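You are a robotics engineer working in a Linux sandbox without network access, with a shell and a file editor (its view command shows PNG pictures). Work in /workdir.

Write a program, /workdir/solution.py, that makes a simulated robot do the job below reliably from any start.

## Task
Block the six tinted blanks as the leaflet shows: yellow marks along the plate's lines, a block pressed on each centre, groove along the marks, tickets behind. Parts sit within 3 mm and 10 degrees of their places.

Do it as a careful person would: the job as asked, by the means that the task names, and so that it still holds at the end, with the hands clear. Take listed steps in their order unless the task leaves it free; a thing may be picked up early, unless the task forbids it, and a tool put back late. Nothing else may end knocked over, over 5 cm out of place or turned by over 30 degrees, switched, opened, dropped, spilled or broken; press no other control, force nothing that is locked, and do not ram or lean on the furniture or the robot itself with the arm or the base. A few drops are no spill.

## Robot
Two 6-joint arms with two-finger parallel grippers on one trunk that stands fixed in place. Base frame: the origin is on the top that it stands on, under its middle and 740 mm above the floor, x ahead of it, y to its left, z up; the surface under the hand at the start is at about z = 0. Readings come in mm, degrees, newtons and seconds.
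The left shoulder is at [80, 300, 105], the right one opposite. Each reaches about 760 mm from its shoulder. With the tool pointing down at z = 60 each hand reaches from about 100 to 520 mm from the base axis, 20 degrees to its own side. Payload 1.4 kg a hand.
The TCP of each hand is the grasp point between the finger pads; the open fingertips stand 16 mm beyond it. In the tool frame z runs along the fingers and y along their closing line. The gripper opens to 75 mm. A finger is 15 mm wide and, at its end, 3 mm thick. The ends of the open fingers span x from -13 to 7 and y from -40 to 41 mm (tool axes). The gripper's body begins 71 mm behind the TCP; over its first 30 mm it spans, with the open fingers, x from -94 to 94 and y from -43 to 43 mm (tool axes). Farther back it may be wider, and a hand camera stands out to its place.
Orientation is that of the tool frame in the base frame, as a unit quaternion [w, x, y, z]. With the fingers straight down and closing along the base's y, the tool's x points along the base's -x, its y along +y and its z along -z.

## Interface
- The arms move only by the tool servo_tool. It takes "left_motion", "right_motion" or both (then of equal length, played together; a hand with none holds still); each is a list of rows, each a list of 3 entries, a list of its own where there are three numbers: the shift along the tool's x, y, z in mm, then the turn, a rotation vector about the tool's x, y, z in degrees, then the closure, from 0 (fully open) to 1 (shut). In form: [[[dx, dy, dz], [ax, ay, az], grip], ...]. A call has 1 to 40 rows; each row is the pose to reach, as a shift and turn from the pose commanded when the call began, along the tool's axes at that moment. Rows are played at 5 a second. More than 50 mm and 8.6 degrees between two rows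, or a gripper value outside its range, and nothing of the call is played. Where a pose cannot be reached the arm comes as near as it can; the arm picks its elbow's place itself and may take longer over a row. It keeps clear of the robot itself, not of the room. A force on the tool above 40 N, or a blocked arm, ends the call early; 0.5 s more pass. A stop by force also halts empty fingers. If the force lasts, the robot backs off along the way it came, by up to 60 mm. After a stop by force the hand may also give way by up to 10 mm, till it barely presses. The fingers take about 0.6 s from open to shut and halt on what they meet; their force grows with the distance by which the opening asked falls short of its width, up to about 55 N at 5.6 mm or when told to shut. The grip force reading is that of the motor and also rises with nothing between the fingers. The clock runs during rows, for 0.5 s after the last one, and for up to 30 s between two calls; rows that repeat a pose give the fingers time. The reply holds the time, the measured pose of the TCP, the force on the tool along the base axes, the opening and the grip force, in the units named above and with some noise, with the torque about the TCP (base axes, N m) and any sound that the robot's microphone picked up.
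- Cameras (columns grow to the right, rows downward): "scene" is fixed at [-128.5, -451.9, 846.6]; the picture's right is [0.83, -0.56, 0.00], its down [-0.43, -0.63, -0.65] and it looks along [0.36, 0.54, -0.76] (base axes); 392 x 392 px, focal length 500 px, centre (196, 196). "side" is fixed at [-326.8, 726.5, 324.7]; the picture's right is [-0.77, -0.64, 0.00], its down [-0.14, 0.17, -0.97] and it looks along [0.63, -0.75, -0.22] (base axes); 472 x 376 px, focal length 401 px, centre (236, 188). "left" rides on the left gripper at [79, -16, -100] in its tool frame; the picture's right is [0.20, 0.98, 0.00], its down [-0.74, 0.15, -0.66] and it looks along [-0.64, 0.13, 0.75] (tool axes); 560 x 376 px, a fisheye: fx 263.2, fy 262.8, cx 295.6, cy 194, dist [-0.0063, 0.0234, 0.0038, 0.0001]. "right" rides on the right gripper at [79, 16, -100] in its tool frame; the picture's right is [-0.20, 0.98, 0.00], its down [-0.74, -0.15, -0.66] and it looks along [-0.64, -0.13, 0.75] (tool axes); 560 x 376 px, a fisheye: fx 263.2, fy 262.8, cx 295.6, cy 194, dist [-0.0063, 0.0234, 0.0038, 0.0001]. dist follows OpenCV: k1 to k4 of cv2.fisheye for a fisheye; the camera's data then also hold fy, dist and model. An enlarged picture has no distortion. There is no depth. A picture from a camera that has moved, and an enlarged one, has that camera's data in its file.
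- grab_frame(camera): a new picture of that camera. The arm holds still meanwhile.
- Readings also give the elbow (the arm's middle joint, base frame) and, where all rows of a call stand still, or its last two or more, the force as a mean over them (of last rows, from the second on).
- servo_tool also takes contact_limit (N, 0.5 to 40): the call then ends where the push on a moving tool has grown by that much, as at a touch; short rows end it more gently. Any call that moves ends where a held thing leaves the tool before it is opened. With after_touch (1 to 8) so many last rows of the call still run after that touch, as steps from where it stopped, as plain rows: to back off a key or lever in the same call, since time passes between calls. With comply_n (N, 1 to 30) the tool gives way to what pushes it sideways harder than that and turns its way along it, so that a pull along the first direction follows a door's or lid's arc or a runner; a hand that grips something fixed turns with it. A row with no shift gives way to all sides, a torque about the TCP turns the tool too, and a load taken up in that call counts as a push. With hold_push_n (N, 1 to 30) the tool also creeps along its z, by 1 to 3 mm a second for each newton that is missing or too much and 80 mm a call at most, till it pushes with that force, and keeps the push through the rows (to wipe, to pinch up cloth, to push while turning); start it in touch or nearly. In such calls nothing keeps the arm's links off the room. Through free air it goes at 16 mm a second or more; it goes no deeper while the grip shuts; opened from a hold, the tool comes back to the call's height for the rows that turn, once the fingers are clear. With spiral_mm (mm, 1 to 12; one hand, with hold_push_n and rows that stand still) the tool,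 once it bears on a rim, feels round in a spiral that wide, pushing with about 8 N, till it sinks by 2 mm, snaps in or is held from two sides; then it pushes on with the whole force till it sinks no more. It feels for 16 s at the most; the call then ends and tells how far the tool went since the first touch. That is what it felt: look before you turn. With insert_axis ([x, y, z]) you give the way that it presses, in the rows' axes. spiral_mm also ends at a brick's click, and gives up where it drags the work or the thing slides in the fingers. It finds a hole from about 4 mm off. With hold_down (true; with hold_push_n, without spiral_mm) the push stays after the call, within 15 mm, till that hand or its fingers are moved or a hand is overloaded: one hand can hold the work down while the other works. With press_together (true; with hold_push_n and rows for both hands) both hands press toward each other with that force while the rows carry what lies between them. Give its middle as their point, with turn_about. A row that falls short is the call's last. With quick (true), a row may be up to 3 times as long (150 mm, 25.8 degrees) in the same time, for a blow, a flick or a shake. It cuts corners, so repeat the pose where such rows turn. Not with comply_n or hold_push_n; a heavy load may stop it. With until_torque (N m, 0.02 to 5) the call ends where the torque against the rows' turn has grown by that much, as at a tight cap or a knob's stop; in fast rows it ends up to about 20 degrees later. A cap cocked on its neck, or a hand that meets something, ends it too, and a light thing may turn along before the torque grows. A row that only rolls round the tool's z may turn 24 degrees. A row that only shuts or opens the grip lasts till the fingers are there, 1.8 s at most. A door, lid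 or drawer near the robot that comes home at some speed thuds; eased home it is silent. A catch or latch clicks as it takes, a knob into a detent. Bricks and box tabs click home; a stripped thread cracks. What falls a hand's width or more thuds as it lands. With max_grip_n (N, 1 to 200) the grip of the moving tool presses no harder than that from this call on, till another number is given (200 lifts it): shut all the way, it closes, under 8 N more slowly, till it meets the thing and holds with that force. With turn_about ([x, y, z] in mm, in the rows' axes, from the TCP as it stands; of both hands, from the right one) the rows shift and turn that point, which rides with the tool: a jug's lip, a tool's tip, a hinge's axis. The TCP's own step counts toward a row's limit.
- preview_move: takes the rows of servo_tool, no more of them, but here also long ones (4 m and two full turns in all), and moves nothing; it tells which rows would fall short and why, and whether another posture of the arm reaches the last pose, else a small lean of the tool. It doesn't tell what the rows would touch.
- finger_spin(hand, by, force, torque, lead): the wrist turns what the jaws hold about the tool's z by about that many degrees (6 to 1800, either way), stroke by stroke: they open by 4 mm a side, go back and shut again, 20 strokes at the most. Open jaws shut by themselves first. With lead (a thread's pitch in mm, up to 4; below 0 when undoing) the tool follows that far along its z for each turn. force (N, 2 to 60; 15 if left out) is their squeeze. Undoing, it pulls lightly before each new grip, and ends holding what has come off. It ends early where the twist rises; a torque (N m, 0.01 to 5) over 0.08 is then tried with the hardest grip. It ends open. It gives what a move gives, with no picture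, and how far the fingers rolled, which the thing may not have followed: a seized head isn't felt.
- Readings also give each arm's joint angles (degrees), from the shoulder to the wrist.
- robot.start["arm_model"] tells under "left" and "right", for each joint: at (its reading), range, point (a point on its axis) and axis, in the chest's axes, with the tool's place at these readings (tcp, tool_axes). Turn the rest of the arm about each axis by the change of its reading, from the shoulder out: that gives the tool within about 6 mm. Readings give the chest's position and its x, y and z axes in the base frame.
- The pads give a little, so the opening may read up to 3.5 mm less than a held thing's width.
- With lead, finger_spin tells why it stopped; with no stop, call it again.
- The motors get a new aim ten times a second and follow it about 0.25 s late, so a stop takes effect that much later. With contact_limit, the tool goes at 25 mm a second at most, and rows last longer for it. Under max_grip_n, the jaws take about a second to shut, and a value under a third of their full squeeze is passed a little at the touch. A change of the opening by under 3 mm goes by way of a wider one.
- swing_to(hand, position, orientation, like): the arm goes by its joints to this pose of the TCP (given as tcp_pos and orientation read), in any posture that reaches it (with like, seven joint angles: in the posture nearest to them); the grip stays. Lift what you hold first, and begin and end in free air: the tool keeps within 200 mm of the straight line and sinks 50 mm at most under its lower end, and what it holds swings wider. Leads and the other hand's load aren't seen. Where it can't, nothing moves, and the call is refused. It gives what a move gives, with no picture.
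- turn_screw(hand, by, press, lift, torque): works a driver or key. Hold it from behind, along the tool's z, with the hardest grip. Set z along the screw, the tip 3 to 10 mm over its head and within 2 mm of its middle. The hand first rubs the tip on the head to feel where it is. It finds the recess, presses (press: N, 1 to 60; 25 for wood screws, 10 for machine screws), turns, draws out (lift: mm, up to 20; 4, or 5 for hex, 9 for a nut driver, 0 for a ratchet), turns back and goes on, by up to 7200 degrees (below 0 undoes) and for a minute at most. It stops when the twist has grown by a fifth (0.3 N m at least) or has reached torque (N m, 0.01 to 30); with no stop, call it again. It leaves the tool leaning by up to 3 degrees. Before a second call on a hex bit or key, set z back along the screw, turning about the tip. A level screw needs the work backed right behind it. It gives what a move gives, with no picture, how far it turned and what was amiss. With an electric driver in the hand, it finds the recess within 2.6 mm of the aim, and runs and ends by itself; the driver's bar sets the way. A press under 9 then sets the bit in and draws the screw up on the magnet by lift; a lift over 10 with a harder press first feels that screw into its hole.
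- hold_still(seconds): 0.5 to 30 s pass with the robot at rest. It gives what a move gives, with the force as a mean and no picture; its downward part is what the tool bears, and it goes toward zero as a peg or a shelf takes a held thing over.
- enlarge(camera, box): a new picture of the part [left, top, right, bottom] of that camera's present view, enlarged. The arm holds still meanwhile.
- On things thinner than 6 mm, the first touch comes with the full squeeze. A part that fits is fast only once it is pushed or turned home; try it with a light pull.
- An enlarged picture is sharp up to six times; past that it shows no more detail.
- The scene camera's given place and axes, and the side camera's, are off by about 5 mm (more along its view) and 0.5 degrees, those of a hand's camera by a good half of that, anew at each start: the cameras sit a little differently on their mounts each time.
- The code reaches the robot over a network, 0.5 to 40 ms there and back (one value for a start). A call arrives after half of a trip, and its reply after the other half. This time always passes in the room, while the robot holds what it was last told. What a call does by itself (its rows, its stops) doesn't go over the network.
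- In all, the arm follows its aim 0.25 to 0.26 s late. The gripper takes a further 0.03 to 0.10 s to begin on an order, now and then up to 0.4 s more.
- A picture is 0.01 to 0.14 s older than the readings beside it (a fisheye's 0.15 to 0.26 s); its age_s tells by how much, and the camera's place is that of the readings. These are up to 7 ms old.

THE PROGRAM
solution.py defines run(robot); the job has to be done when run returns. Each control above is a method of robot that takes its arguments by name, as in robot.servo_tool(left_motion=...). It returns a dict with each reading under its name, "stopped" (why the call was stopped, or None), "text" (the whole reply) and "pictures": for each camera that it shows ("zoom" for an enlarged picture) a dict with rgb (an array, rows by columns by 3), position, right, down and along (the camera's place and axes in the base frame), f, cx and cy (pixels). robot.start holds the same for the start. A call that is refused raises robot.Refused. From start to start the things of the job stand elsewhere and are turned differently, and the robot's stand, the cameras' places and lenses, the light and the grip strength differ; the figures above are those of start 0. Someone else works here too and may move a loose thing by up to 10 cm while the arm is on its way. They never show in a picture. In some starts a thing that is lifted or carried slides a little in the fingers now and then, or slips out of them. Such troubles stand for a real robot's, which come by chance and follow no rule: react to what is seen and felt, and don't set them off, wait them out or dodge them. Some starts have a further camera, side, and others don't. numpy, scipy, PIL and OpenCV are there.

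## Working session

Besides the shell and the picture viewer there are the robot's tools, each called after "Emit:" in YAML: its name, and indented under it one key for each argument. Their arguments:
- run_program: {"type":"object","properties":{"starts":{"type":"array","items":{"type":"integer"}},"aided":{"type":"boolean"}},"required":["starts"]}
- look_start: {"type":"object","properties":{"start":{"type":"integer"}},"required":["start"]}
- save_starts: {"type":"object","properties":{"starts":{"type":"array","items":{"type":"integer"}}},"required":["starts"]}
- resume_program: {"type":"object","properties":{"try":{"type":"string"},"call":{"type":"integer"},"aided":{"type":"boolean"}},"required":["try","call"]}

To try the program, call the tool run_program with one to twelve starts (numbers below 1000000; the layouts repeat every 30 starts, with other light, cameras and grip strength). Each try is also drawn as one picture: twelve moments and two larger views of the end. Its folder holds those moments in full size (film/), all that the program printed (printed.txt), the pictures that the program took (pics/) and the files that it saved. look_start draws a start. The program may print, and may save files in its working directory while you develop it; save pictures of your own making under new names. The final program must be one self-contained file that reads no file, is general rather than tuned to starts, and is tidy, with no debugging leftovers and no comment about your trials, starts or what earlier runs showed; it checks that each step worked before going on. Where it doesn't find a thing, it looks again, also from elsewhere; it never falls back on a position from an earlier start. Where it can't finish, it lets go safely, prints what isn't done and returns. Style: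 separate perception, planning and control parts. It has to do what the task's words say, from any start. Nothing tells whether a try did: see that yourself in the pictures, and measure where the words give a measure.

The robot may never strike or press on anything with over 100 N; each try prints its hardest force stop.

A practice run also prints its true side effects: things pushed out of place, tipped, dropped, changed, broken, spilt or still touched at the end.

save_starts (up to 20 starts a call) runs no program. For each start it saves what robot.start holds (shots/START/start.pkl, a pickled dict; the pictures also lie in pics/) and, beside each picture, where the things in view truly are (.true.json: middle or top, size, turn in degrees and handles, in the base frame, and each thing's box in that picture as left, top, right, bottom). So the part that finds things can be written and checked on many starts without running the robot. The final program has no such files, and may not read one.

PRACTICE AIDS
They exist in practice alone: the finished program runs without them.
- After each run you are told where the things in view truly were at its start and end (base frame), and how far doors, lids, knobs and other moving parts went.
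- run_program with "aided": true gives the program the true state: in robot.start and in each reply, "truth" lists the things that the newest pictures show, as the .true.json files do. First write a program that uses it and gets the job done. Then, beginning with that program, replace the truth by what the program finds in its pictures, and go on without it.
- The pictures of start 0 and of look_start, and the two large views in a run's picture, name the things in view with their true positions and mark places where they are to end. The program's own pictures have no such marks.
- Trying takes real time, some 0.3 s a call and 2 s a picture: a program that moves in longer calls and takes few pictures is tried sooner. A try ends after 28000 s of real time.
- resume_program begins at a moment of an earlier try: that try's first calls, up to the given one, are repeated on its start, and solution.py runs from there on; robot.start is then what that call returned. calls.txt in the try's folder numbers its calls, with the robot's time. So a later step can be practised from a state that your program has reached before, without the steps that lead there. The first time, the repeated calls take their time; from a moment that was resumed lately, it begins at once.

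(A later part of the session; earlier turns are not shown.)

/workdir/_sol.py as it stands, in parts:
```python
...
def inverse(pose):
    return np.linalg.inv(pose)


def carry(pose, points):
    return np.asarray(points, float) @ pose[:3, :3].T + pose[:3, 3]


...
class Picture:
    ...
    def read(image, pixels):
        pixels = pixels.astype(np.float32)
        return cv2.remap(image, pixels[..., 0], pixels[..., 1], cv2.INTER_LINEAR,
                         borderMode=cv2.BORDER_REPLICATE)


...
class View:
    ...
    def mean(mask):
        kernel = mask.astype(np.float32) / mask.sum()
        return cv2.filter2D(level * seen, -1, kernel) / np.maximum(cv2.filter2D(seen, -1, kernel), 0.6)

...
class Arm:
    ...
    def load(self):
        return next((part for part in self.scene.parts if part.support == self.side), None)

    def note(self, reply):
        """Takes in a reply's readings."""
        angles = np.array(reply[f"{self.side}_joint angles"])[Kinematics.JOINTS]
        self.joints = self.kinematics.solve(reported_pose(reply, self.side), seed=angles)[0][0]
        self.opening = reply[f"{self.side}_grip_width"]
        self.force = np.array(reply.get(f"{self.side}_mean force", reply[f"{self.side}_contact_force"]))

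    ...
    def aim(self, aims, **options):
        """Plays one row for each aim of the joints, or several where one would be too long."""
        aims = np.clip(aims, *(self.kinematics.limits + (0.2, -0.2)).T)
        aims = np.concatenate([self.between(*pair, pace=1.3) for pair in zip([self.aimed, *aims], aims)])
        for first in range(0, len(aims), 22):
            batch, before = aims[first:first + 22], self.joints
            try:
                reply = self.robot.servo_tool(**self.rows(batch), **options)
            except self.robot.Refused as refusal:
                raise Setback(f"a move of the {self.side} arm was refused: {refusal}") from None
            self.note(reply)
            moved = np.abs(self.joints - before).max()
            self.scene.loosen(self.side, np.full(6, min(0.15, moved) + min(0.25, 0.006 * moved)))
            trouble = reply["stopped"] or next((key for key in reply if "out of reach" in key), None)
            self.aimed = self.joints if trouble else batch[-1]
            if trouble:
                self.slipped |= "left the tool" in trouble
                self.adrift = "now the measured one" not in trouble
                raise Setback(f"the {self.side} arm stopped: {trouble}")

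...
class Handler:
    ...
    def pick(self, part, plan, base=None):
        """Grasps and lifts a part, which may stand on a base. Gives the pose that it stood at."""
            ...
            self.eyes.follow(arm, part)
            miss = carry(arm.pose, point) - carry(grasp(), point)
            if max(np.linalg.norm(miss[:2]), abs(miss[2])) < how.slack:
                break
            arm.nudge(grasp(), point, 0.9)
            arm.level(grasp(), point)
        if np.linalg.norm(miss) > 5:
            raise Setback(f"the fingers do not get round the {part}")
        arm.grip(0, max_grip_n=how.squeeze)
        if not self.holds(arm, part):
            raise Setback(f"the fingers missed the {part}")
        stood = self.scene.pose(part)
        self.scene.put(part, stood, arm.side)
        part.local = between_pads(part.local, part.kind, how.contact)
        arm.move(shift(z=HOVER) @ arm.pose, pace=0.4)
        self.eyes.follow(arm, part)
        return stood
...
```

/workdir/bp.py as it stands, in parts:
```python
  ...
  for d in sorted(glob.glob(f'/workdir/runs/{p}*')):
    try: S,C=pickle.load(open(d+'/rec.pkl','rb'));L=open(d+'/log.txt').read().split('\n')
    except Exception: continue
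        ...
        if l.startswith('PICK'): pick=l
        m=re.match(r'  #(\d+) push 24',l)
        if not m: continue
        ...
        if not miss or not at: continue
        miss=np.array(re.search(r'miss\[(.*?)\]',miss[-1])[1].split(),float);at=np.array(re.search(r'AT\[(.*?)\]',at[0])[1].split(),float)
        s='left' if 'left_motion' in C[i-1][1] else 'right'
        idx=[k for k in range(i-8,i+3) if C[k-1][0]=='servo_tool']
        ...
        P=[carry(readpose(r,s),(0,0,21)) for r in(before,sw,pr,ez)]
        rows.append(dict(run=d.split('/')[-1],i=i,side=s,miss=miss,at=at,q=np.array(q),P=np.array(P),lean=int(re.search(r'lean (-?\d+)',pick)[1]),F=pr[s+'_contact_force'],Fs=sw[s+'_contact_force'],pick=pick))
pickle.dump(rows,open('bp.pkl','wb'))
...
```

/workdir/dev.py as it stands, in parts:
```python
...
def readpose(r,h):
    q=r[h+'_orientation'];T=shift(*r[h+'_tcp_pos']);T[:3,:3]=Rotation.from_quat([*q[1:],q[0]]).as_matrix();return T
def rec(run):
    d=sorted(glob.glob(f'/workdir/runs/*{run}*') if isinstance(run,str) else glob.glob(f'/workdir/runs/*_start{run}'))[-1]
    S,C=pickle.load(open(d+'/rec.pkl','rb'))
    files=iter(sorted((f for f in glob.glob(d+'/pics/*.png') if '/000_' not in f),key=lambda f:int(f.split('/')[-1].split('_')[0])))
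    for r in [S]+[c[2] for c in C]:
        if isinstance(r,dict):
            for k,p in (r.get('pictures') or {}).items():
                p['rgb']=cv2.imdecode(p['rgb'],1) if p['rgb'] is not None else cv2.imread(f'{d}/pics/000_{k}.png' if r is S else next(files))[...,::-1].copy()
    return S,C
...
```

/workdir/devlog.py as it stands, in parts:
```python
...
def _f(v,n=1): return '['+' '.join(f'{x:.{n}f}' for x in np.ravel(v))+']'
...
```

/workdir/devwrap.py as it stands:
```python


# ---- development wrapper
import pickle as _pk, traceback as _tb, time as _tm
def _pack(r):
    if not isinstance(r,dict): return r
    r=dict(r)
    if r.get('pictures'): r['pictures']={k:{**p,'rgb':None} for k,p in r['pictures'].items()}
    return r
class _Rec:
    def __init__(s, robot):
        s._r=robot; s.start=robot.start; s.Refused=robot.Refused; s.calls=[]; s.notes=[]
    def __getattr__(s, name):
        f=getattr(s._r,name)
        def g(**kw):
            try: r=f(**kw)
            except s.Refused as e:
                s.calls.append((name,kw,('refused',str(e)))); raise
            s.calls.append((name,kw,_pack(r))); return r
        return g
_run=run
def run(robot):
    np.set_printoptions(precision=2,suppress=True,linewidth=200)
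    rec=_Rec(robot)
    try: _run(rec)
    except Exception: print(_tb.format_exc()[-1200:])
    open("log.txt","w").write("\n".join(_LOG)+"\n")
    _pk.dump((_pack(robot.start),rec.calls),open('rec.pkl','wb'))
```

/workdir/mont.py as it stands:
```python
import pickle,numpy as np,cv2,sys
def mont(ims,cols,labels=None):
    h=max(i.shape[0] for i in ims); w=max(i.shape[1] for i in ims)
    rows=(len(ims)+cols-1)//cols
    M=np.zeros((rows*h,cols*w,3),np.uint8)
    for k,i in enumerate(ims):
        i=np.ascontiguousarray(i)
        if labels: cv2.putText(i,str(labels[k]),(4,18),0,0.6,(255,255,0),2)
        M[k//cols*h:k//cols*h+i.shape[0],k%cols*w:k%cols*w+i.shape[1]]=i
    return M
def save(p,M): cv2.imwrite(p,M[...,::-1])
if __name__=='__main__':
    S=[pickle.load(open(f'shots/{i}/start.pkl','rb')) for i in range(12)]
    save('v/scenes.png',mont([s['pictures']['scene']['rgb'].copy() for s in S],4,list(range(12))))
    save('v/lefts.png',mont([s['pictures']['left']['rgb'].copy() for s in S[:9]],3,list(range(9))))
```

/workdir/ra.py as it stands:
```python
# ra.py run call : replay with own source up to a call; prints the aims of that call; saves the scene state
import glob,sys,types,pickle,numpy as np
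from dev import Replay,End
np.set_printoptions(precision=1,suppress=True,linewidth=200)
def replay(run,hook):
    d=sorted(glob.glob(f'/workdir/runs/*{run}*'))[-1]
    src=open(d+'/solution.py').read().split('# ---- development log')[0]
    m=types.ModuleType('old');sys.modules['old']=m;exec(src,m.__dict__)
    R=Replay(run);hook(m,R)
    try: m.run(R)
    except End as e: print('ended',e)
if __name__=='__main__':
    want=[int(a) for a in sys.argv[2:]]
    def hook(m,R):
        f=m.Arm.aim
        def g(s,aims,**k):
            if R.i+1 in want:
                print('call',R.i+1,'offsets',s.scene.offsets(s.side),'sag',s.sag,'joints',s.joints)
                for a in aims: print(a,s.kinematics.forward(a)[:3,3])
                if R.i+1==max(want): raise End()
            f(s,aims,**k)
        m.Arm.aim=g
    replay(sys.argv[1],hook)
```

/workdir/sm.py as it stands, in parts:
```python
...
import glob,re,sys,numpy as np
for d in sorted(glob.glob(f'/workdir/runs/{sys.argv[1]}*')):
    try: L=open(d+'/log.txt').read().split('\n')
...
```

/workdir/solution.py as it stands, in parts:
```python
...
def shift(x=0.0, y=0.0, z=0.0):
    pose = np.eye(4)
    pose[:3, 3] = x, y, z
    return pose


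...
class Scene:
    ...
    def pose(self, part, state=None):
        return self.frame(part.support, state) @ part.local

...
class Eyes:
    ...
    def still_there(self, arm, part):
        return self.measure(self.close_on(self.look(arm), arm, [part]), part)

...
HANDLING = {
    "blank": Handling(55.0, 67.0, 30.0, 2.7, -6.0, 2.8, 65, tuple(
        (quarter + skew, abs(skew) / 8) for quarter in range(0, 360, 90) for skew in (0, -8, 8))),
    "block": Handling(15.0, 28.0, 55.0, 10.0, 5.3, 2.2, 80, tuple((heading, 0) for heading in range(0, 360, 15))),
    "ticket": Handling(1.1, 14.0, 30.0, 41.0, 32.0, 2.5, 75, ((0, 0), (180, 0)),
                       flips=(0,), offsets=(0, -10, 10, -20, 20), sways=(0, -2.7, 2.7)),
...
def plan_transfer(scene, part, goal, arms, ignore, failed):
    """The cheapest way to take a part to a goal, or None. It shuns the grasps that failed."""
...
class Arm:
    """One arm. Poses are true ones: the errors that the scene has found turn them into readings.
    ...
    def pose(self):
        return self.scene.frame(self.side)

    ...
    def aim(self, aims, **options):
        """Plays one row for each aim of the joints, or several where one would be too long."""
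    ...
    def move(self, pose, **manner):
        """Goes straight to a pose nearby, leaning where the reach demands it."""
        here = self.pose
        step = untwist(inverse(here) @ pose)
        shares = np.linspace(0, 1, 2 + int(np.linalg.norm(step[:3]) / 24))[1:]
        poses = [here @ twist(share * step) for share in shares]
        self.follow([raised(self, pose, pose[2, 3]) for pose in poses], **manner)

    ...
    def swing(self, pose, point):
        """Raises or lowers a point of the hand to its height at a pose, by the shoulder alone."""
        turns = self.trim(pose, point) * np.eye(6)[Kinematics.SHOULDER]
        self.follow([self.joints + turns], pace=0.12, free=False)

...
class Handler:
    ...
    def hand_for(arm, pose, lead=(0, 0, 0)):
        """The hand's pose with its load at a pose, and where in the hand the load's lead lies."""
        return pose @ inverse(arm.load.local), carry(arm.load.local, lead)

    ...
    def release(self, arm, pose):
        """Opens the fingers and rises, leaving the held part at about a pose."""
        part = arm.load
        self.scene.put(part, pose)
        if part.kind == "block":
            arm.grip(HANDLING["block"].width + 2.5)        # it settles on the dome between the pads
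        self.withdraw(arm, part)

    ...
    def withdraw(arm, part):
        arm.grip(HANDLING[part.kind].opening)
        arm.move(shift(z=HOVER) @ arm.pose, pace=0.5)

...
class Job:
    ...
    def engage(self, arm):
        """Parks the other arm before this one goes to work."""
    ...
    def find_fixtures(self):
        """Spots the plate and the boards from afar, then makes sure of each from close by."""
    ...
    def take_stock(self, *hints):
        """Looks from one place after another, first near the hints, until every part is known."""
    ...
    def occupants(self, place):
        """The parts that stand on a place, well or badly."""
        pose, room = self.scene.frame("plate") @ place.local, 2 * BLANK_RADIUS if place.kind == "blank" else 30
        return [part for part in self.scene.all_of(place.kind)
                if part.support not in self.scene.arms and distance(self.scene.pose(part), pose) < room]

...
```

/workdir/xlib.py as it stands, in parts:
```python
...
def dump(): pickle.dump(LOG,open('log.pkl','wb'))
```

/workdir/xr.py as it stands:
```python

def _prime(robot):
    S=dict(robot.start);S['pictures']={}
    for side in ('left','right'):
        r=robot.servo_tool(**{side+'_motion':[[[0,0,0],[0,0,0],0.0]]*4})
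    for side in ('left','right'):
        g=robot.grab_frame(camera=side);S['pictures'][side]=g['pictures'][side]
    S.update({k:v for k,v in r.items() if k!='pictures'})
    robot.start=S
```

```bash
cd /workdir && cat > bd.py <<'EOF'
# bd.py prefix : each bond test with the press before it and the grip of the test
import sys,glob,pickle,re
from dev import *
rows=[]
for d in sorted(glob.glob(f'/workdir/runs/{sys.argv[1]}*')):
    S,C=pickle.load(open(d+'/rec.pkl','rb'));L=open(d+'/log.txt').read().split('\n')
    presses=[]
    for j,l in enumerate(L):
        if l.startswith('PICK'): pick=l
        m=re.match(r'  #(\d+) push 24',l)
        if m:
            i=int(m[1]);s='left' if 'left_motion' in C[i-1][1] else 'right'
            k=i
            while C[k-1][1][s+'_motion'][0][2]==C[i-1][1][s+'_motion'][0][2]: k+=1
            # k: first opening call ; k-1 ease
            R=lambda n:C[n-1][2]
            miss=[x for x in L[j-4:j] if 'miss[' in x][-1]
            miss=np.array(re.search(r'miss\[(.*?)\]',miss)[1].split(),float)
            pre=max(n for n in range(i-4,i) if C[n-1][0]=='servo_tool')
            presses.append(dict(i=i,s=s,xy=np.array(R(i)[s+'_tcp_pos'][:2]),lean=int(re.search(r'lean (-?\d+)',pick)[1]),miss=miss,re=any('BOND' in x and 'fast' in x for x in L[L.index(pick):j]),
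               P=np.array([carry(readpose(R(n),s),(0,0,21)) for n in(pre,k-2,k-1,k,k+1)]),F=np.array([R(n)[s+'_contact_force'] for n in(pre,k-2,k-1,k,k+1)]),T=np.array([R(n)[s+'_torque'] for n in(pre,k-2,k-1,k,k+1)]),Y=readpose(R(k-1),s)[:3,1]))
        m=re.match(r'!! BOND #(\d+) (\w+)',l)
        if m:
            i=int(m[1]);s=pick.split()[4]
            g=max(n for n in range(i-12,i) if C[n-1][0]=='servo_tool' and 'max_grip_n' in C[n-1][1])
            b=max(n for n in range(g-5,g) if C[n-1][0]=='servo_tool')
            xy=np.array(C[g-1][2][s+'_tcp_pos'][:2])
            pr=[p for p in presses if np.linalg.norm(p['xy']-xy)<30]
            hand=[x for x in L[j-4:j] if 'hand[' in x and 'block' in x][-1]
            hand=np.array(re.search(r'hand\[(.*?)\]',hand)[1].split(),float)
            Pg=readpose(C[g-1][2],s);Pb=readpose(C[b-1][2],s)
            if pr: rows.append(dict(run=d[-3:],i=i,fast=m[2]=='fast',p=pr[-1],n=len(pr),hand=hand,handy=hand[:3]@Pg[:3,1],jump=(inverse(Pb)@Pg)[:3,3],Fg=Pg[:3,:3].T@np.array(C[g-1][2][s+'_contact_force']),lean=int(re.search(r'lean (-?\d+)',pick)[1]),s=s))
pickle.dump(rows,open('bd.pkl','wb'))
np.set_printoptions(precision=1,suppress=True,linewidth=220)
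def feats(r):
    p=r['p'];n=np.linalg.norm
    return dict(n=r['n'],re=p['re'],lean=p['lean'],tilt=n(p['miss'][3:5]),presslat=n(p['P'][1,:2]-p['P'][0,:2]),Fpress=p['F'][1,2],Flat=n(p['F'][1,:2]),easelat=n(p['P'][2,:2]-p['P'][0,:2]),easez=p['P'][2,2]-p['P'][0,2],Fease=p['F'][2,2],Feaselat=n(p['F'][2,:2]),
      openlat=n(p['P'][4,:2]-p['P'][2,:2]),openy=abs((p['P'][4]-p['P'][2])@p['Y']),openz=p['P'][4,2]-p['P'][2,2],handy=abs(r['handy']),jumpy=abs(r['jump'][1]),jump=n(r['jump']),jumpz=r['jump'][2],Fg=n(r['Fg']),Fgy=abs(r['Fg'][1]),tlean=r['lean'],htilt=n(r['hand'][3:5]),htx=abs(r['hand'][3]),hz=r['hand'][2])
F=[feats(r) for r in rows];y=np.array([r['fast'] for r in rows])
print(len(y),y.mean())
for k in F[0]:
    v=np.array([f[k] for f in F],float);print(f'{k:9} fast {v[y].mean():6.2f} loose {v[~y].mean():6.2f} sd {v.std():5.2f} corr {np.corrcoef(v,y)[0,1]:5.2f}')
EOF
python3 bd.py 043; head -c 2500 x7.py; ls -t x*.py | head -12
```

```text
108 0.5740740740740741
n         fast   1.56 loose   1.67 sd  1.06 corr -0.05
re        fast   0.15 loose   0.13 sd  0.35 corr  0.02
lean      fast   1.77 loose   0.22 sd  4.83 corr  0.16
tilt      fast   1.10 loose   1.10 sd  0.51 corr -0.00
presslat  fast   2.26 loose   2.02 sd  1.03 corr  0.11
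Fpress    fast  21.57 loose  21.47 sd  1.06 corr  0.05
Flat      fast   0.92 loose   0.98 sd  0.48 corr -0.06
easelat   fast   0.65 loose   0.59 sd  0.36 corr  0.07
easez     fast   0.13 loose   0.13 sd  0.34 corr  0.00
Fease     fast   2.05 loose   2.04 sd  0.87 corr  0.01
Feaselat  fast   1.39 loose   1.22 sd  0.96 corr  0.09
openlat   fast   0.47 loose   0.49 sd  0.44 corr -0.02
openy     fast   0.27 loose   0.23 sd  0.32 corr  0.06
openz     fast   0.21 loose   0.18 sd  0.31 corr  0.04
handy     fast   0.52 loose   0.55 sd  0.46 corr -0.03
jumpy     fast   0.37 loose   0.44 sd  0.34 corr -0.11
jump      fast   0.77 loose   0.85 sd  0.49 corr -0.08
jumpz     fast  -0.21 loose  -0.14 sd  0.45 corr -0.08
Fg        fast   1.61 loose   1.13 sd  0.60 corr  0.39
Fgy       fast   0.89 loose   0.72 sd  0.64 corr  0.13
tlean     fast   0.00 loose   0.00 sd  0.00 corr   nan
htilt     fast   0.45 loose   0.39 sd  0.30 corr  0.11
htx       fast   0.29 loose   0.27 sd  0.21 corr  0.06
hz        fast  -0.34 loose  -0.50 sd  0.80 corr  0.10
from dev import *
import re
out=pickle.load(open('runs/030_start14/pv.pkl','rb'))
S=start(14)
class R: start=S
arm=Arm(R,'left',Scene())
rows=[]
for az,lean,z,roll,rs,t in out:
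    m=re.search(r'\(row (\d+): ([^;]*);',t)
    if not m: print(lean,z,roll,'ok',t[:60]);continue
    r=rs[int(m[1])-1];P=flat(60,300,az)@shift(r,0,z)@turn(Y,-lean)@DOWN@turn(Z,roll)
    q=arm.solve(P)[0][0]
    W=np.concatenate([s.at(P).wire for s in hand_solids(52)+[CAMERA_BRACKET]])
    rad=np.linalg.norm(W[:,:2]-[60,300],axis=1)
    print(lean,z,roll,r,m[2][-12:],q.round(),[round(rad[W[:,2]<h].min()) if (W[:,2]<h).any() else 0 for h in (120,150,180,210)])
x10.py
x9.py
x8.py
xr.py
x7.py
x6.py
x5.py
x4.py
x3.py
x2.py
x1.py
xlib.py
numpy/lib/_function_base_impl.py:3065: RuntimeWarning: invalid value encountered in divide
  c /= stddev[:, None]
numpy/lib/_function_base_impl.py:3066: RuntimeWarning: invalid value encountered in divide
  c /= stddev[None, :]
```

```bash
cd /workdir && ls runs | cut -c1-3 | uniq -c | tr '\n' ' '; grep -l -i "bond\|peel\|came\|stick" x*.py; for f in x4.py x5.py x6.py; do echo "== $f"; head -c 2600 $f; done
```

```text
      1 002       1 004       1 005       1 006       1 007       1 008       1 009       6 010       1 011       2 012       1 013       1 014       1 015       1 016       1 017       1 018       4 019      10 020       1 021       1 022       1 023      10 024      12 025       1 030      12 031      12 032       1 033       1 034       1 035       1 036      12 037      12 038       1 039       1 040      12 041       1 042      12 043 x3.py
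x7.py
xlib.py
xr.py
== x4.py
from dev import *
for d in sorted(glob.glob('runs/0[12]*/rec.pkl')):
    S,C=pickle.load(open(d,'rb'))
    for i,(n,k,r) in enumerate(C):
        if isinstance(r,dict) and any('reach' in key for key in r):
            s='left' if 'left_motion' in k else 'right'
            print(d[5:-8],i+1,len(k[s+'_motion']),[(a,b) for a,b in r.items() if 'reach' in a],r[s+'_tcp_pos'],r[s+'_joint angles'])
== x5.py
from ra import *
np.set_printoptions(precision=0)
want=[int(a) for a in sys.argv[2:]]
def hook(m,R):
    f=m.Arm.aim
    def g(s,aims,**k):
        if R.i+1 in want:
            print('call',R.i+1,s.errors.round(1))
            for n,a in enumerate(aims): print(n+1,a,s.kinematics.forward(a)[:3,3])
            if R.i+1==max(want): raise End()
        f(s,aims,**k)
    m.Arm.aim=g
replay(sys.argv[1],hook)
== x6.py

def run(robot):
    scene=Scene();arm=Arm(robot,"left",scene);H=reported_pose(robot.start,"left");out=[]
    for az in (0,):
      for lean in (0,15,-10):
        for z in (35,60,100,135):
          for roll in (0,30,60,90,110,-30,-60,-90):
            rs=[300]+list(range(250,95,-5))
            P=[flat(60,300,az)@shift(r,0,z)@turn(Y,-lean)@DOWN@turn(Z,roll) for r in rs]
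            rows=[untwist(inverse(H)@p) for p in P]
            try: r=robot.preview_move(left_motion=[[s[:3].tolist(),s[3:].tolist(),0.3] for s in rows]);t=r["text"]
            except robot.Refused as e: t="refused "+str(e)
            out.append((az,lean,z,roll,rs,t))
    import pickle;pickle.dump(out,open("pv.pkl","wb"));print(out[0][-1][:1200])
```

```bash
cd /workdir && cat x3.py | head -60; for r in 013 014 015 016 017 018 021 022 023 033 034 035 036 039 040; do d=$(ls -d runs/${r}_*); echo "== $d: $(ls $d | tr '\n' ' ')"; head -c 500 $d/printed.txt; done
```

```text
def run(robot):
    job = Job(robot); job.survey(); S = job.scene; H = job.handler; arm = job.arms[0]
    # finger end and stiffness
    for lean in (0, 25):
        p = carry(S.frame("plate"), (0, 40, 10)); tip = np.array([1, 0, FINGER_END])
        pose = upright(p, arm.kinematics.azimuth(p), lean) @ shift(*-tip)
        arm.set_opening(0); arm.travel(shift(z=20) @ pose); job.eyes.look(arm)
        arm.move(shift(z=5) @ pose, pace=.3); job.eyes.look(arm)
        arm.swing(shift(z=-4) @ pose, tip); job.eyes.look(arm)
        _log('touch', lean, _f(carry(inverse(S.frame('plate')) @ arm.pose, [tip, (7, 0, FINGER_END), (-5, 0, FINGER_END)])), _f(arm.force))
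        for f in (6, 12, 20):
            arm.push(f, tip); job.eyes.look(arm)
            _log('  tip', _f(carry(inverse(S.frame('plate')) @ arm.pose, tip)), 'tau', _f(-arm.rates(arm.pose[:3, 3])[:, :3] @ arm.force / 1000, 2))
        base = arm.joints + arm.lag
        for j, d in ((3, 4), (4, 4), (0, 1)):
            out = []
            for s in (1, -1):
                a = base + s * d * np.eye(6)[j]; arm.aim([(a + arm.joints + arm.lag) / 2] + [a] * 8)
                out.append((arm.lag[j], -(arm.rates(arm.pose[:3, 3])[:, :3] @ arm.force / 1000)[j]))
            _log('  stiff', j, _f(out, 2))
        arm.push(0, tip); arm.move(shift(z=30) @ arm.pose)
    # bond
    blank = [p for p in S.parts if p.kind == "blank" and p.support == "left board"][1]
    part = next(p for p in S.parts if p.kind == "block" and p.colour == "red")
    g0 = lambda: S.pose(blank) @ shift(z=BLANK_TOP)
    plan = plan_transfer(S, part, g0(), [arm], [blank]); goal = lambda: g0() @ plan.flip
    H.pick(part, plan); _G['goal'] = goal
    arm.travel(shift(z=HOVER) @ goal() @ inverse(part.local)); job.eyes.follow(arm, part, blank)
    for f in (0, 4, 7, 10, 14, 20, 28):
        H.steer(arm, goal, (0, 0, 0), 5, 0.6, blank)
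        arm.swing(*H.bring(arm, shift(z=-2) @ goal())); job.eyes.follow(arm, part, blank)
        if f: arm.push(f, part.local[:3, 3], 1.5); job.eyes.follow(arm, part, blank); arm.push(0, part.local[:3, 3])
        arm.swing(*H.bring(arm, shift(z=7) @ goal()))
        v = job.eyes.close_on(job.eyes.look(arm), arm, [(BLANK, S.pose(blank))])
        r = v.trace(BLANK, shift(z=3) @ S.pose(blank), (3, 3, 4, 1, 1, 3), blank)
        _log('BOND', f, 'blank z', r[0][2, 3], r[1].share, _f(arm.force))
        if r[0][2, 3] > 23.5: break
    arm.swing(*H.bring(arm, goal())); H.release(arm)
    for place in job.steps[3]:
        part = next(p for p in S.parts if p.kind == "ticket" and p.colour == place.colour)
        plan = plan_transfer(S, part, job.goal(place), [arm])
        H.pick(part, plan); H.place(arm, lambda: job.goal(place))
        pose = S.pose(part); S.put(part, job.goal(place), "plate"); job.eyes.follow(arm, part)
== runs/013_start2: calls.txt film film.png log.txt pics printed.txt rec.pkl solution.py 
Traceback (most recent call last):
  File "solution.py", line 1575, in run
    try: _run(rec)
         ~~~~^^^^^
  File "solution.py", line 1515, in run
    Job(robot).work()
    ~~~~~~~~~~~~~~~^^
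  File "solution.py", line 1495, in work
    self.survey()
    ~~~~~~~~~~~^^
  File "solution.py", line 1468, in survey
    arm = self.arms[name == "right board" and middle[1] < -100]
          ~~~~~~~~~^^^^^^^^^^^^^^^^^^^^^^^^^^^^^^^^^^^^^^^^^^^^
TypeError: list indices must be integers or slices, not== runs/014_start2: calls.txt cap.pkl film film.png log.txt pics printed.txt rec.pkl solution.py 
Traceback (most recent call last):
  File "solution.py", line 1575, in run
    try: _run(rec)
         ~~~~^^^^^
  File "solution.py", line 1515, in run
    Job(robot).work()
    ~~~~~~~~~~~~~~~^^
  File "solution.py", line 1511, in work
    self.eyes.follow(plan.arm, part)
    ~~~~~~~~~~~~~~~~^^^^^^^^^^^^^^^^
  File "solution.py", line 1018, in follow
    raise Setback(f"the {part} is not where it was")
<run_path>.Setback: the blue block is not where it was

== runs/015_start2: calls.txt film film.png log.txt pics printed.txt rec.pkl solution.py 
== runs/016_start2: calls.txt cap.pkl film film.png log.txt pics printed.txt rec.pkl solution.py 
Traceback (most recent call last):
  File "solution.py", line 1706, in run
    try: _run(rec)
         ~~~~^^^^^
  File "solution.py", line 1641, in run
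    H.pick(part, plan); H.place(arm, lambda: job.goal(place))
                        ~~~~~~~^^^^^^^^^^^^^^^^^^^^^^^^^^^^^^
  File "solution.py", line 1653, in g
    try: r=f(self,*a,**k)
           ~^^^^^^^^^^^^^
  File "solution.py", line 1449, in place
    {"blank": self.seat, "block": self.stick, "ticket": self.slot}[part.kind](arm, goal, ba== runs/017_start2: calls.txt film film.png log.txt pics printed.txt rec.pkl solution.py 
Traceback (most recent call last):
  File "solution.py", line 1816, in run
    try: _run(rec)
         ~~~~^^^^^
  File "solution.py", line 1746, in run
    job.work()
    ~~~~~~~~^^
  File "solution.py", line 1735, in work
    self.find_fixtures()
    ~~~~~~~~~~~~~~~~~~^^
  File "solution.py", line 1649, in find_fixtures
    middles = [carry(rough[name], FIXTURES[name].middle)[:2]]
                                  ^^^^^^^^^^^^^^^^^^^^^
AttributeError: 'Model' object has no attribute 'middle'

== runs/018_start2: calls.txt cap.pkl film film.png log.txt pics printed.txt rec.pkl solution.py 
== runs/021_start72: calls.txt film film.png pics printed.txt solution.py 
start [395.3, 112.6, 63.5] [('tinted bla', [392.0, 116.0, 26.0], -90.0, 0), ('edging blo', [394.0, 115.0, 49.0], -90.0, 2)]
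412 [393.3, 113.6, 50.7] [('tinted bla', [392.0, 116.0, 26.0], -90.0, 0), ('edging blo', [392.0, 116.0, 37.0], -90.0, 1)]
  z None [('tinted bla', [392.0, 116.0, 26.0], -90.0, 0), ('edging blo', [392.0, 116.0, 37.0], -90.0, 1)]
413 [393.7, 113.7, 46.8] [('tinted bla', [392.0, 116.0, 26.0], -90.0, 0), ('edging blo', [392.0, 116.0, 37.0], -90.0, 1)]
  z None [('tinted bla', [== runs/022_start72: calls.txt film film.png pics printed.txt solution.py 
start None None None [('tinted bla', [392.0, 116.0, 26.0], 0, [22.0, 30.0]), ('edging blo', [312.0, 114.0, 36.0], 5, [28.0, 44.0]), ('edging blo', [394.0, 115.0, 49.0], 2, [42.0, 57.0]), ('edging blo', [229.0, -232.0, 16.0], 0, [9.0, 23.0]), ('edging blo', [311.0, 34.0, 36.0], 5, [28.0, 44.0]), ('edging blo', [276.0, -217.0, 16.0], 0, [9.0, 23.0])]
412 [393.7, 113.1, 50.5] [-3.7, 2.0, 2.0] None [('tinted bla', [392.0, 116.0, 26.0], 0, [22.0, 30.0]), ('edging blo', [392.0, 116.0, 37.0], 1, [30.0,== runs/023_start72: calls.txt film film.png pics printed.txt solution.py 
pressed [393.4, 112.0, 50.6] [-1.4, 0.7, 1.7] 13.4 None [([392.0, 116.0, 26.0], 0, -90.0), ([392.0, 116.0, 37.0], 1, -90.0)]
drag [395.7, 110.2, 51.1] [-4.3, 3.2, 0.0] 13.4 None [([394.0, 114.0, 26.0], 2, -90.0), ([394.0, 115.0, 37.0], 1, -90.0)]
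drag [396.4, 109.0, 51.0] [-5.0, 4.8, 0.1] 13.4 None [([394.0, 114.0, 27.0], 3, -90.0), ([395.0, 114.0, 38.0], 2, -90.0)]
drag [396.9, 108.2, 51.4] [-5.6, 4.5, 0.8] 13.4 None [([394.0, 114.0, 27.0], 5, -91.0), ([395.0, 114.0, 38.0], 4, -91.0)]
drag [397== runs/033_start219: calls.txt film film.png log.txt printed.txt rec.pkl solution.py 
Traceback (most recent call last):
  File "solution.py", line 2103, in run
    try: _run(rec)
         ~~~~^^^^^
  File "solution.py", line 2012, in run
    job=Job(robot);sc=job.scene
  File "solution.py", line 1801, in __init__
    self.left, self.right = self.arms = [Arm(robot, side, self.scene) for side in ("left", "right")]
                                         ~~~^^^^^^^^^^^^^^^^^^^^^^^^^
  File "solution.py", line 1435, in __init__
    @ Picture(robot.start["pictures"][side]).pose)
Traceback (most recent call last):
  File "solution.py", line 2111, in run
    try: _run(rec)
         ~~~~^^^^^
  File "solution.py", line 2024, in run
    plan=plan_transfer(sc,part,job.goal(place),[job.left],[base],[])
                               ~~~~~~~~^^^^^^^
  File "solution.py", line 1897, in goal
    centre = self.scene.pose(self.occupants(place.base)[0]) @ shift(z=BLANK_TOP)
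                             ~~~~~~~~~~~~~~~~~~~~~~~~~~^^^
IndexError: list index out of range

== runs/035_start219: calls.txt film film.png log.txt pics printed.txt rec.pkl solution.py 
blank still there True [38.68 80.63 22.  ]
== runs/036_start219: calls.txt film film.png log.txt pics printed.txt rec.pkl solution.py 
Looking again for the back green blank
== runs/039_start305: calls.txt film film.png pics printed.txt pv.pkl solution.py 
{'stopped': None, 'text': 'every row is in reach', 'every row is in reach': '', 'pictures': {}}
{'stopped': None, 'text': 'left hand would fall short: row 8, 9, 10, 11, 12, 13 (row 8: the arm would meet the other arm; short by 18.0 mm and 2.0 degrees; no clear posture reaches the last pose from here)', 'left hand would fall short': 'row 8, 9, 10, 11, 12, 13 (row 8: the arm would meet the other arm; short by 18.0 mm and 2.0 degrees; no clear posture reaches the last pose from here)', 'pictures': == runs/040_start305: calls.txt film film.png pics printed.txt pv.pkl solution.py 
```

```bash
cd /workdir && cat runs/023_start72/printed.txt | cut -c1-170; tail -40 runs/023_start72/solution.py | cut -c1-220; cut -c1-60 runs/022_start72/printed.txt; grep -h "BOND" runs/01*/log.txt; sed -n 405,420p runs/*0[12]*_start72/calls.txt | head -20; ls -d runs/*start72
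```

```text
pressed [393.4, 112.0, 50.6] [-1.4, 0.7, 1.7] 13.4 None [([392.0, 116.0, 26.0], 0, -90.0), ([392.0, 116.0, 37.0], 1, -90.0)]
drag [395.7, 110.2, 51.1] [-4.3, 3.2, 0.0] 13.4 None [([394.0, 114.0, 26.0], 2, -90.0), ([394.0, 115.0, 37.0], 1, -90.0)]
drag [396.4, 109.0, 51.0] [-5.0, 4.8, 0.1] 13.4 None [([394.0, 114.0, 27.0], 3, -90.0), ([395.0, 114.0, 38.0], 2, -90.0)]
drag [396.9, 108.2, 51.4] [-5.6, 4.5, 0.8] 13.4 None [([394.0, 114.0, 27.0], 5, -91.0), ([395.0, 114.0, 38.0], 4, -91.0)]
drag [397.7, 107.1, 51.7] [-7.1, 5.0, 1.5] 13.4 None [([394.0, 114.0, 28.0], 7, -91.0), ([395.0, 113.0, 39.0], 6, -91.0)]
drag [398.3, 106.4, 52.0] [-8.0, 5.5, 1.9] 13.4 None [([394.0, 114.0, 29.0], 10, -92.0), ([396.0, 113.0, 39.0], 8, -91.0)]
drag [427.8, 84.1, 50.7] [-5.3, 2.9, -0.7] 13.4 None [([393.0, 115.0, 26.0], 0, -91.0)]
drag [441.7, 73.4, 49.4] [-4.5, 3.0, -1.5] 13.4 None [([393.0, 115.0, 26.0], 0, -91.0)]
back [425.5, 85.0, 39.0] [6.2, -5.6, -2.5] 13.4 None [([393.0, 115.0, 26.0], 0, -91.0)]

CALLS=[('servo_tool', {'left_motion': [[[0.16365367740428383, 1.7400554831815214, 8.744993842486608], [-1.3103907181429473, 0.4797581997966687, -0.09178115061713382], 1.0], [[0.1708212043322419, 2.3485476660287077, 11.83
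def show(tag,r,all=False):
    t=r.get('truth') or []
    t=t.get('things',t) if isinstance(t,dict) else t
    near=[(x.get('centre'),x.get('tilt'),x.get('yaw')) for x in t if x.get('centre') and (abs(x['centre'][0]-392)<25 and abs(x['centre'][1]-120)<25 or all and 'edging' in x['name'])]
    print(tag,r.get('left_tcp_pos'),r.get('left_contact_force'),r.get('left_grip_width'),r.get('stopped'),near)
def run(robot):
    robot.grab_frame(camera='left')
    for i,(n,k) in enumerate(CALLS[:3]):
        r=getattr(robot,n)(**k)
    show('pressed',r)
    for k in range(7):
        r=robot.servo_tool(left_motion=[[[0,-y,0.2],[0,0,0],1] for y in (3,6,9,9,9,9)])
        show('drag',r)
    r=robot.servo_tool(left_motion=[[[0,y,0],[0,0,0],1] for y in (15,30,45,50,50)]);show('back',r)
start None None None [('tinted bla', [392.0, 116.0, 26.0], 0
412 [393.7, 113.1, 50.5] [-3.7, 2.0, 2.0] None [('tinted bla
413 [393.9, 114.0, 46.7] [0.3, -0.5, 22.3] None [('tinted bl
414 [393.5, 111.8, 50.6] [-1.5, 0.8, 1.1] None [('tinted bla
lift [394.8, 113.3, 63.3] [-1.6, 1.1, -1.3] None [('tinted b
lift None None None [('tinted bla', [393.0, 115.0, 39.0], 5,
BOND 0 blank z 27.016325158147357 0.6842105263157895 [1.8 0.7 0.1]
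405 424.1 s enlarge
406 425.8 s servo_tool
407 425.8 s grab_frame
408 426.1 s enlarge
409 427.3 s servo_tool
410 427.4 s grab_frame
411 427.6 s enlarge
412 429.4 s servo_tool
413 432.7 s servo_tool
414 434.4 s servo_tool
415 435.6 s servo_tool
416 436.7 s servo_tool
417 436.7 s grab_frame
418 436.9 s enlarge
419 442.9 s servo_tool
420 447.7 s servo_tool
runs/020_start72
runs/021_start72
runs/022_start72
runs/023_start72
```

```bash
cd /workdir && cat > x11.py <<'EOF'

def _truth(r,xy):
    t=r.get('truth') or []
    t=t.get('things',t) if isinstance(t,dict) else t
    return [(x['name'][:6],x.get('centre'),x.get('tilt'),x.get('yaw')) for x in t if x.get('centre') and np.hypot(x['centre'][0]-xy[0],x['centre'][1]-xy[1])<25]
def _exp(robot,squeeze):
    job=Job(robot);job.find_fixtures();job.take_stock();S=job.scene;H=job.handler
    HANDLING['block'].squeeze=squeeze
    for place in job.steps[1]+job.steps[2]:
        try:
            part=job.occupants(place)[0];base=job.occupants(place.base)[0]
            plan=plan_transfer(S,part,S.pose(part),[job.left],[base],[]) or plan_transfer(S,part,S.pose(part),job.arms,[base],[])
            arm=plan.arm;job.engage(arm)
            stood=H.pick(part,plan,base)
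            there=job.eyes.still_there(arm,base)
            print(place.name,'LOOSE' if there else 'fast',arm.opening,_truth(robot.calls[-1][2],stood[:2,3]))
            arm.move(H.hand_for(arm,stood)[0],pace=.2,free=False);H.release(arm,stood)
        except Exception as e: print(place.name,repr(e))
def run(robot):
    _prime(robot)
    _exp(robot,4.0)
EOF
cat src/*.py devlog.py xr.py x11.py devwrap.py > solution.py; python3 -c "import ast;ast.parse(open('solution.py').read())"
```

```text
(no output)
```

Emit:
resume_program:
  try: "041_start372"
  call: 515
  aided: true

```text
start 372: the program ran to its end; ended at 744 s after 271 calls; force stops 0; side effects: none; picture: runs/044_start372/film.png
truly, at the start (base frame, mm): tinted blank middle [282.0, 213.0, 24.0], turned -50.0 degrees; edging block middle [260.0, 289.0, 16.0], turned -85.0 degrees; tinted blank middle [377.0, -148.0, 24.0], turned -145.0 degrees; edging block middle [187.0, -210.0, 16.0], turned -95.0 degrees; job ticket middle [462.0, 295.0, 33.0], turned -85.0 degrees; tinted blank middle [208.0, -134.0, 24.0], turned -15.0 degrees; edging block middle [305.0, 293.0, 16.0], turned -85.0 degrees; tinted blank middle [366.0, 221.0, 24.0], turned -110.0 degrees; edging block middle [229.0, -232.0, 16.0], turned -144.0 degrees; job ticket middle [497.0, 298.0, 33.0], turned -85.0 degrees; tinted blank middle [451.0, 229.0, 24.0], turned -25.0 degrees; edging block middle [350.0, 297.0, 16.0], turned -85.0 degrees; tinted blank middle [293.0, -141.0, 24.0], turned -75.0 degrees; edging block middle [276.0, -217.0, 16.0], turned -95.0 degrees; job ticket middle [393.0, 289.0, 33.0], turned -85.0 degrees; blank board middle [373.0, 256.0, 11.0], turned -85.0 degrees
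truly, at the end (base frame, mm): tinted blank middle [393.0, 116.0, 26.0], turned -89.0 degrees; edging block middle [307.0, 114.0, 36.0], turned -91.0 degrees; tinted blank middle [313.0, 114.0, 26.0], turned -90.0 degrees; edging block middle [393.0, 116.0, 36.0], turned -89.0 degrees; job ticket middle [463.0, 295.0, 33.0], turned -85.0 degrees; tinted blank middle [392.0, 35.0, 26.0], turned -95.0 degrees; tinted blank middle [312.0, 35.0, 26.0], turned -91.0 degrees; edging block middle [389.0, -52.0, 40.0], turned 91.0 degrees; job ticket middle [497.0, 298.0, 33.0], turned -85.0 degrees; tinted blank middle [313.0, -45.0, 26.0], turned -92.0 degrees; edging block middle [307.0, 34.0, 36.0], turned -92.0 degrees; tinted blank middle [387.0, -50.0, 29.0], turned -83.0 degrees; edging block middle [389.0, 35.0, 36.0], turned -101.0 degrees; job ticket middle [393.0, 289.0, 33.0], turned -85.0 degrees; blank board middle [300.0, -176.0, 10.0], turned -95.0 degrees; left safety lens middle [288.0, -354.0, 23.0], turned -90.0 degrees
truly, parts that move: teal right temple turns from 0 (shut) to 89 (open) degrees: 0 at the start, 0 to 0 on the way, 0 at the end
the block on the front grey blank LOOSE 14.4 [('edging', [310.0, 114.0, 59.0], 1, -91.0), ('tinted', [313.0, 114.0, 26.0], 0, -90.0)]
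the block on the front brown blank LOOSE 14.4 [('tinted', [311.0, 35.0, 28.0], 4, -90.0), ('edging', [311.0, 32.0, 59.0], 1, -91.0)]
the block on the front green blank Setback('the fingers do not get round the red block')
the block on the back grey blank Setback('the fingers missed the blue block')
the block on the back brown blank LOOSE 14.1 [('tinted', [392.0, 36.0, 26.0], 0, -93.0), ('edging', [391.0, 35.0, 57.0], 1, -99.0)]
the block on the back green blank fast 14.4 [('edging', [390.0, -47.0, 58.0], 2, 90.0), ('tinted', [390.0, -47.0, 48.0], 4, -90.0)]
```

```bash
cd /workdir && cat > x11.py <<'EOF'

def _truth(robot,side,xy):
    r=robot.grab_frame(camera=side)
    t=r.get('truth') or []
    t=t.get('things',t) if isinstance(t,dict) else t
    return sorted((x['name'][:3],*[int(v) for v in x.get('centre')],x.get('tilt'),int(x.get('yaw'))) for x in t if x.get('centre') and np.hypot(x['centre'][0]-xy[0],x['centre'][1]-xy[1])<25)
def _exp(robot,squeeze):
    job=Job(robot);job.find_fixtures();job.take_stock();S=job.scene;H=job.handler
    HANDLING['block'].squeeze=squeeze
    g=Arm.grip;st={}
    class Done(Exception): pass
    def grip(arm,opening,**k):
        if 'max_grip_n' not in k: return g(arm,opening,**k)
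        print('  before',_truth(robot,arm.side,st['xy']))
        g(arm,opening,**k);arm.aim([arm.aimed]*5)
        print('  grip',arm.opening,arm.force,_truth(robot,arm.side,st['xy']))
        for n in range(6):
            arm.swing(shift(z=2.5)@arm.pose,(0,0,20))
            print('  up',_f(arm.pose[:3,3]),arm.opening,arm.force,_truth(robot,arm.side,st['xy']))
        raise Done
    Arm.grip=grip
    for place in job.steps[1]+job.steps[2][:1]:
        print(place.name)
        part=job.occupants(place)[0];base=job.occupants(place.base)[0]
        plan=plan_transfer(S,part,S.pose(part),[job.left],[base],[]) or plan_transfer(S,part,S.pose(part),job.arms,[base],[])
        arm=plan.arm;job.engage(arm);st['xy']=S.pose(part)[:2,3]
        try: H.pick(part,plan,base)
        except Done: arm.swing(S.pose(part)@plan.grip,(0,0,20))
        except Exception as e: print(place.name,repr(e))
        H.withdraw(arm,part)
def run(robot):
    _prime(robot)
    _exp(robot,4.0)
EOF
cat src/*.py devlog.py xr.py x11.py devwrap.py > solution.py; python3 -c "import ast;ast.parse(open('solution.py').read())"
```

```text
(no output)
```

Emit:
resume_program:
  try: "041_start372"
  call: 515
  aided: true

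```text
start 372: the program ran to its end; ended at 651 s after 206 calls; force stops 0; side effects: none; picture: runs/045_start372/film.png
truly, at the start (base frame, mm): tinted blank middle [282.0, 213.0, 24.0], turned -50.0 degrees; edging block middle [260.0, 289.0, 16.0], turned -85.0 degrees; tinted blank middle [377.0, -148.0, 24.0], turned -145.0 degrees; edging block middle [187.0, -210.0, 16.0], turned -95.0 degrees; job ticket middle [462.0, 295.0, 33.0], turned -85.0 degrees; tinted blank middle [208.0, -134.0, 24.0], turned -15.0 degrees; edging block middle [305.0, 293.0, 16.0], turned -85.0 degrees; tinted blank middle [366.0, 221.0, 24.0], turned -110.0 degrees; edging block middle [229.0, -232.0, 16.0], turned -144.0 degrees; job ticket middle [497.0, 298.0, 33.0], turned -85.0 degrees; tinted blank middle [451.0, 229.0, 24.0], turned -25.0 degrees; edging block middle [350.0, 297.0, 16.0], turned -85.0 degrees; tinted blank middle [293.0, -141.0, 24.0], turned -75.0 degrees; edging block middle [276.0, -217.0, 16.0], turned -95.0 degrees; job ticket middle [393.0, 289.0, 33.0], turned -85.0 degrees; blank board middle [373.0, 256.0, 11.0], turned -85.0 degrees
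truly, at the end (base frame, mm): tinted blank middle [393.0, 117.0, 26.0], turned -109.0 degrees; edging block middle [302.0, 106.0, 36.0], turned -91.0 degrees; tinted blank middle [313.0, 114.0, 26.0], turned -90.0 degrees; edging block middle [379.0, 105.0, 36.0], turned -111.0 degrees; job ticket middle [463.0, 295.0, 33.0], turned -85.0 degrees; tinted blank middle [393.0, 36.0, 26.0], turned -92.0 degrees; edging block middle [302.0, -52.0, 36.0], turned 91.0 degrees; tinted blank middle [312.0, 35.0, 26.0], turned -92.0 degrees; edging block middle [393.0, -45.0, 36.0], turned 90.0 degrees; job ticket middle [497.0, 298.0, 33.0], turned -85.0 degrees; tinted blank middle [313.0, -46.0, 26.0], turned -89.0 degrees; edging block middle [301.0, 26.0, 36.0], turned -98.0 degrees; tinted blank middle [392.0, -46.0, 26.0], turned -90.0 degrees; edging block middle [395.0, 35.0, 37.0], turned -97.0 degrees; job ticket middle [393.0, 289.0, 33.0], turned -85.0 degrees; blank board middle [373.0, 256.0, 11.0], turned -85.0 degrees
truly, parts that move: teal right temple turns from 0 (shut) to 89 (open) degrees: 0 at the start, 0 to 0 on the way, 0 at the end
edg', 312, 36, 36, 5, -90), ('tin', 312, 36, 26, 0, -90)]
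  grip 14.4 [0.12 0.3  0.57] [('edg', 313, 34, 37, 3, -97), ('tin', 312, 35, 26, 0, -93)]
  up [306.2 34.5 51.5] 14.4 [ 2.8 -3.1  0. ] [('edg', 312, 33, 38, 3, -97), ('tin', 311, 35, 28, 6, -92)]
  up [304.9 32.9 52.7] 14.4 [ 1.2 -1.7 -0.5] [('edg', 311, 32, 39, 3, -97), ('tin', 312, 35, 26, 0, -92)]
  up [303.6 31.7 54.4] 14.4 [ 0.9 -2.5 -1. ] [('edg', 310, 30, 41, 3, -97), ('tin', 312, 35, 26, 0, -92)]
  up [302.7 30.3 55.6] 14.4 [ 2.2 -2.4 -0.9] [('edg', 309, 29, 42, 3, -97), ('tin', 312, 35, 26, 0, -92)]
  up [300.8 28.9 56.7] 14.4 [ 1.1 -0.8 -0.3] [('edg', 307, 27, 43, 3, -97), ('tin', 312, 35, 26, 0, -92)]
  up [299.5 27.5 58.1] 14.4 [ 1.8 -1.8 -0.4] [('edg', 305, 26, 45, 3, -98), ('tin', 312, 35, 26, 0, -92)]
the block on the front green blank
  before [('edg', 313, -45, 36, 5, 88), ('tin', 314, -45, 26, 0, -91)]
  grip 14.4 [ 0.54 -0.34  0.69] [('edg', 312, -45, 37, 2, 89), ('tin', 313, -45, 26, 0, -93)]
  up [307.5 -43.6 51.5] 14.4 [ 0.7 -1.2 -0.7] [('edg', 310, -47, 37, 2, 88), ('tin', 313, -45, 26, 0, -93)]
  up [306.2 -44.4 51.5] 14.4 [ 0.5 -0.3 -1. ] [('edg', 309, -48, 37, 2, 88), ('tin', 313, -45, 26, 0, -93)]
  up [305.7 -44.9 51.7] 14.4 [ 0.7 -0.3 -0.6] [('edg', 308, -48, 37, 2, 88), ('tin', 313, -45, 26, 0, -93)]
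  up [304.7 -45.9 52.2] 14.4 [ 1.6 -2.6 -0.8] [('edg', 307, -49, 38, 2, 88), ('tin', 313, -45, 26, 0, -93)]
  up [303.0 -46.8 52.4] 14.4 [ 0.2 -0.4 -1.1] [('edg', 306, -50, 38, 2, 88), ('tin', 313, -45, 26, 0, -93)]
  up [301.5 -48.1 53.0] 14.4 [ 0.3 -1.6 -0.9] [('edg', 304, -51, 39, 1, 88), ('tin', 313, -45, 26, 0, -93)]
the block on the back grey blank
  before [('edg', 393, 115, 36, 5, -90), ('tin', 393, 116, 26, 0, -90)]
  grip 19.8 [ 0.95 -0.76  0.67] [('edg', 393, 116, 37, 4, -108), ('tin', 393, 117, 26, 1, -108)]
  up [385.1 116.2 48.8] 19.8 [ 2.9 -1.5 -0.9] [('edg', 391, 115, 38, 2, -109), ('tin', 393, 117, 26, 0, -108)]
  up [384.4 114.7 50.3] 19.8 [ 2.9 -1.4 -0.9] [('edg', 390, 114, 40, 2, -110), ('tin', 393, 117, 26, 0, -108)]
  up [382.2 113.1 52.4] 19.8 [ 2.2 -1.8 -0.2] [('edg', 388, 112, 42, 3, -110), ('tin', 393, 117, 26, 0, -108)]
  up [381.1 111.3 54.1] 19.8 [ 0.2  0.3 -1.1] [('edg', 387, 110, 43, 3, -110), ('tin', 393, 117, 26, 0, -108)]
  up [379.7 108.9 55.6] 19.8 [ 2.8 -1.9 -0.3] [('edg', 385, 108, 45, 3, -110), ('tin', 393, 117, 26, 0, -108)]
  up [378.3 106.6 58.0] 19.8 [ 1.9 -1.5 -0.4] [('edg', 384, 105, 47, 3, -110), ('tin', 393, 117, 26, 0, -108)]
```

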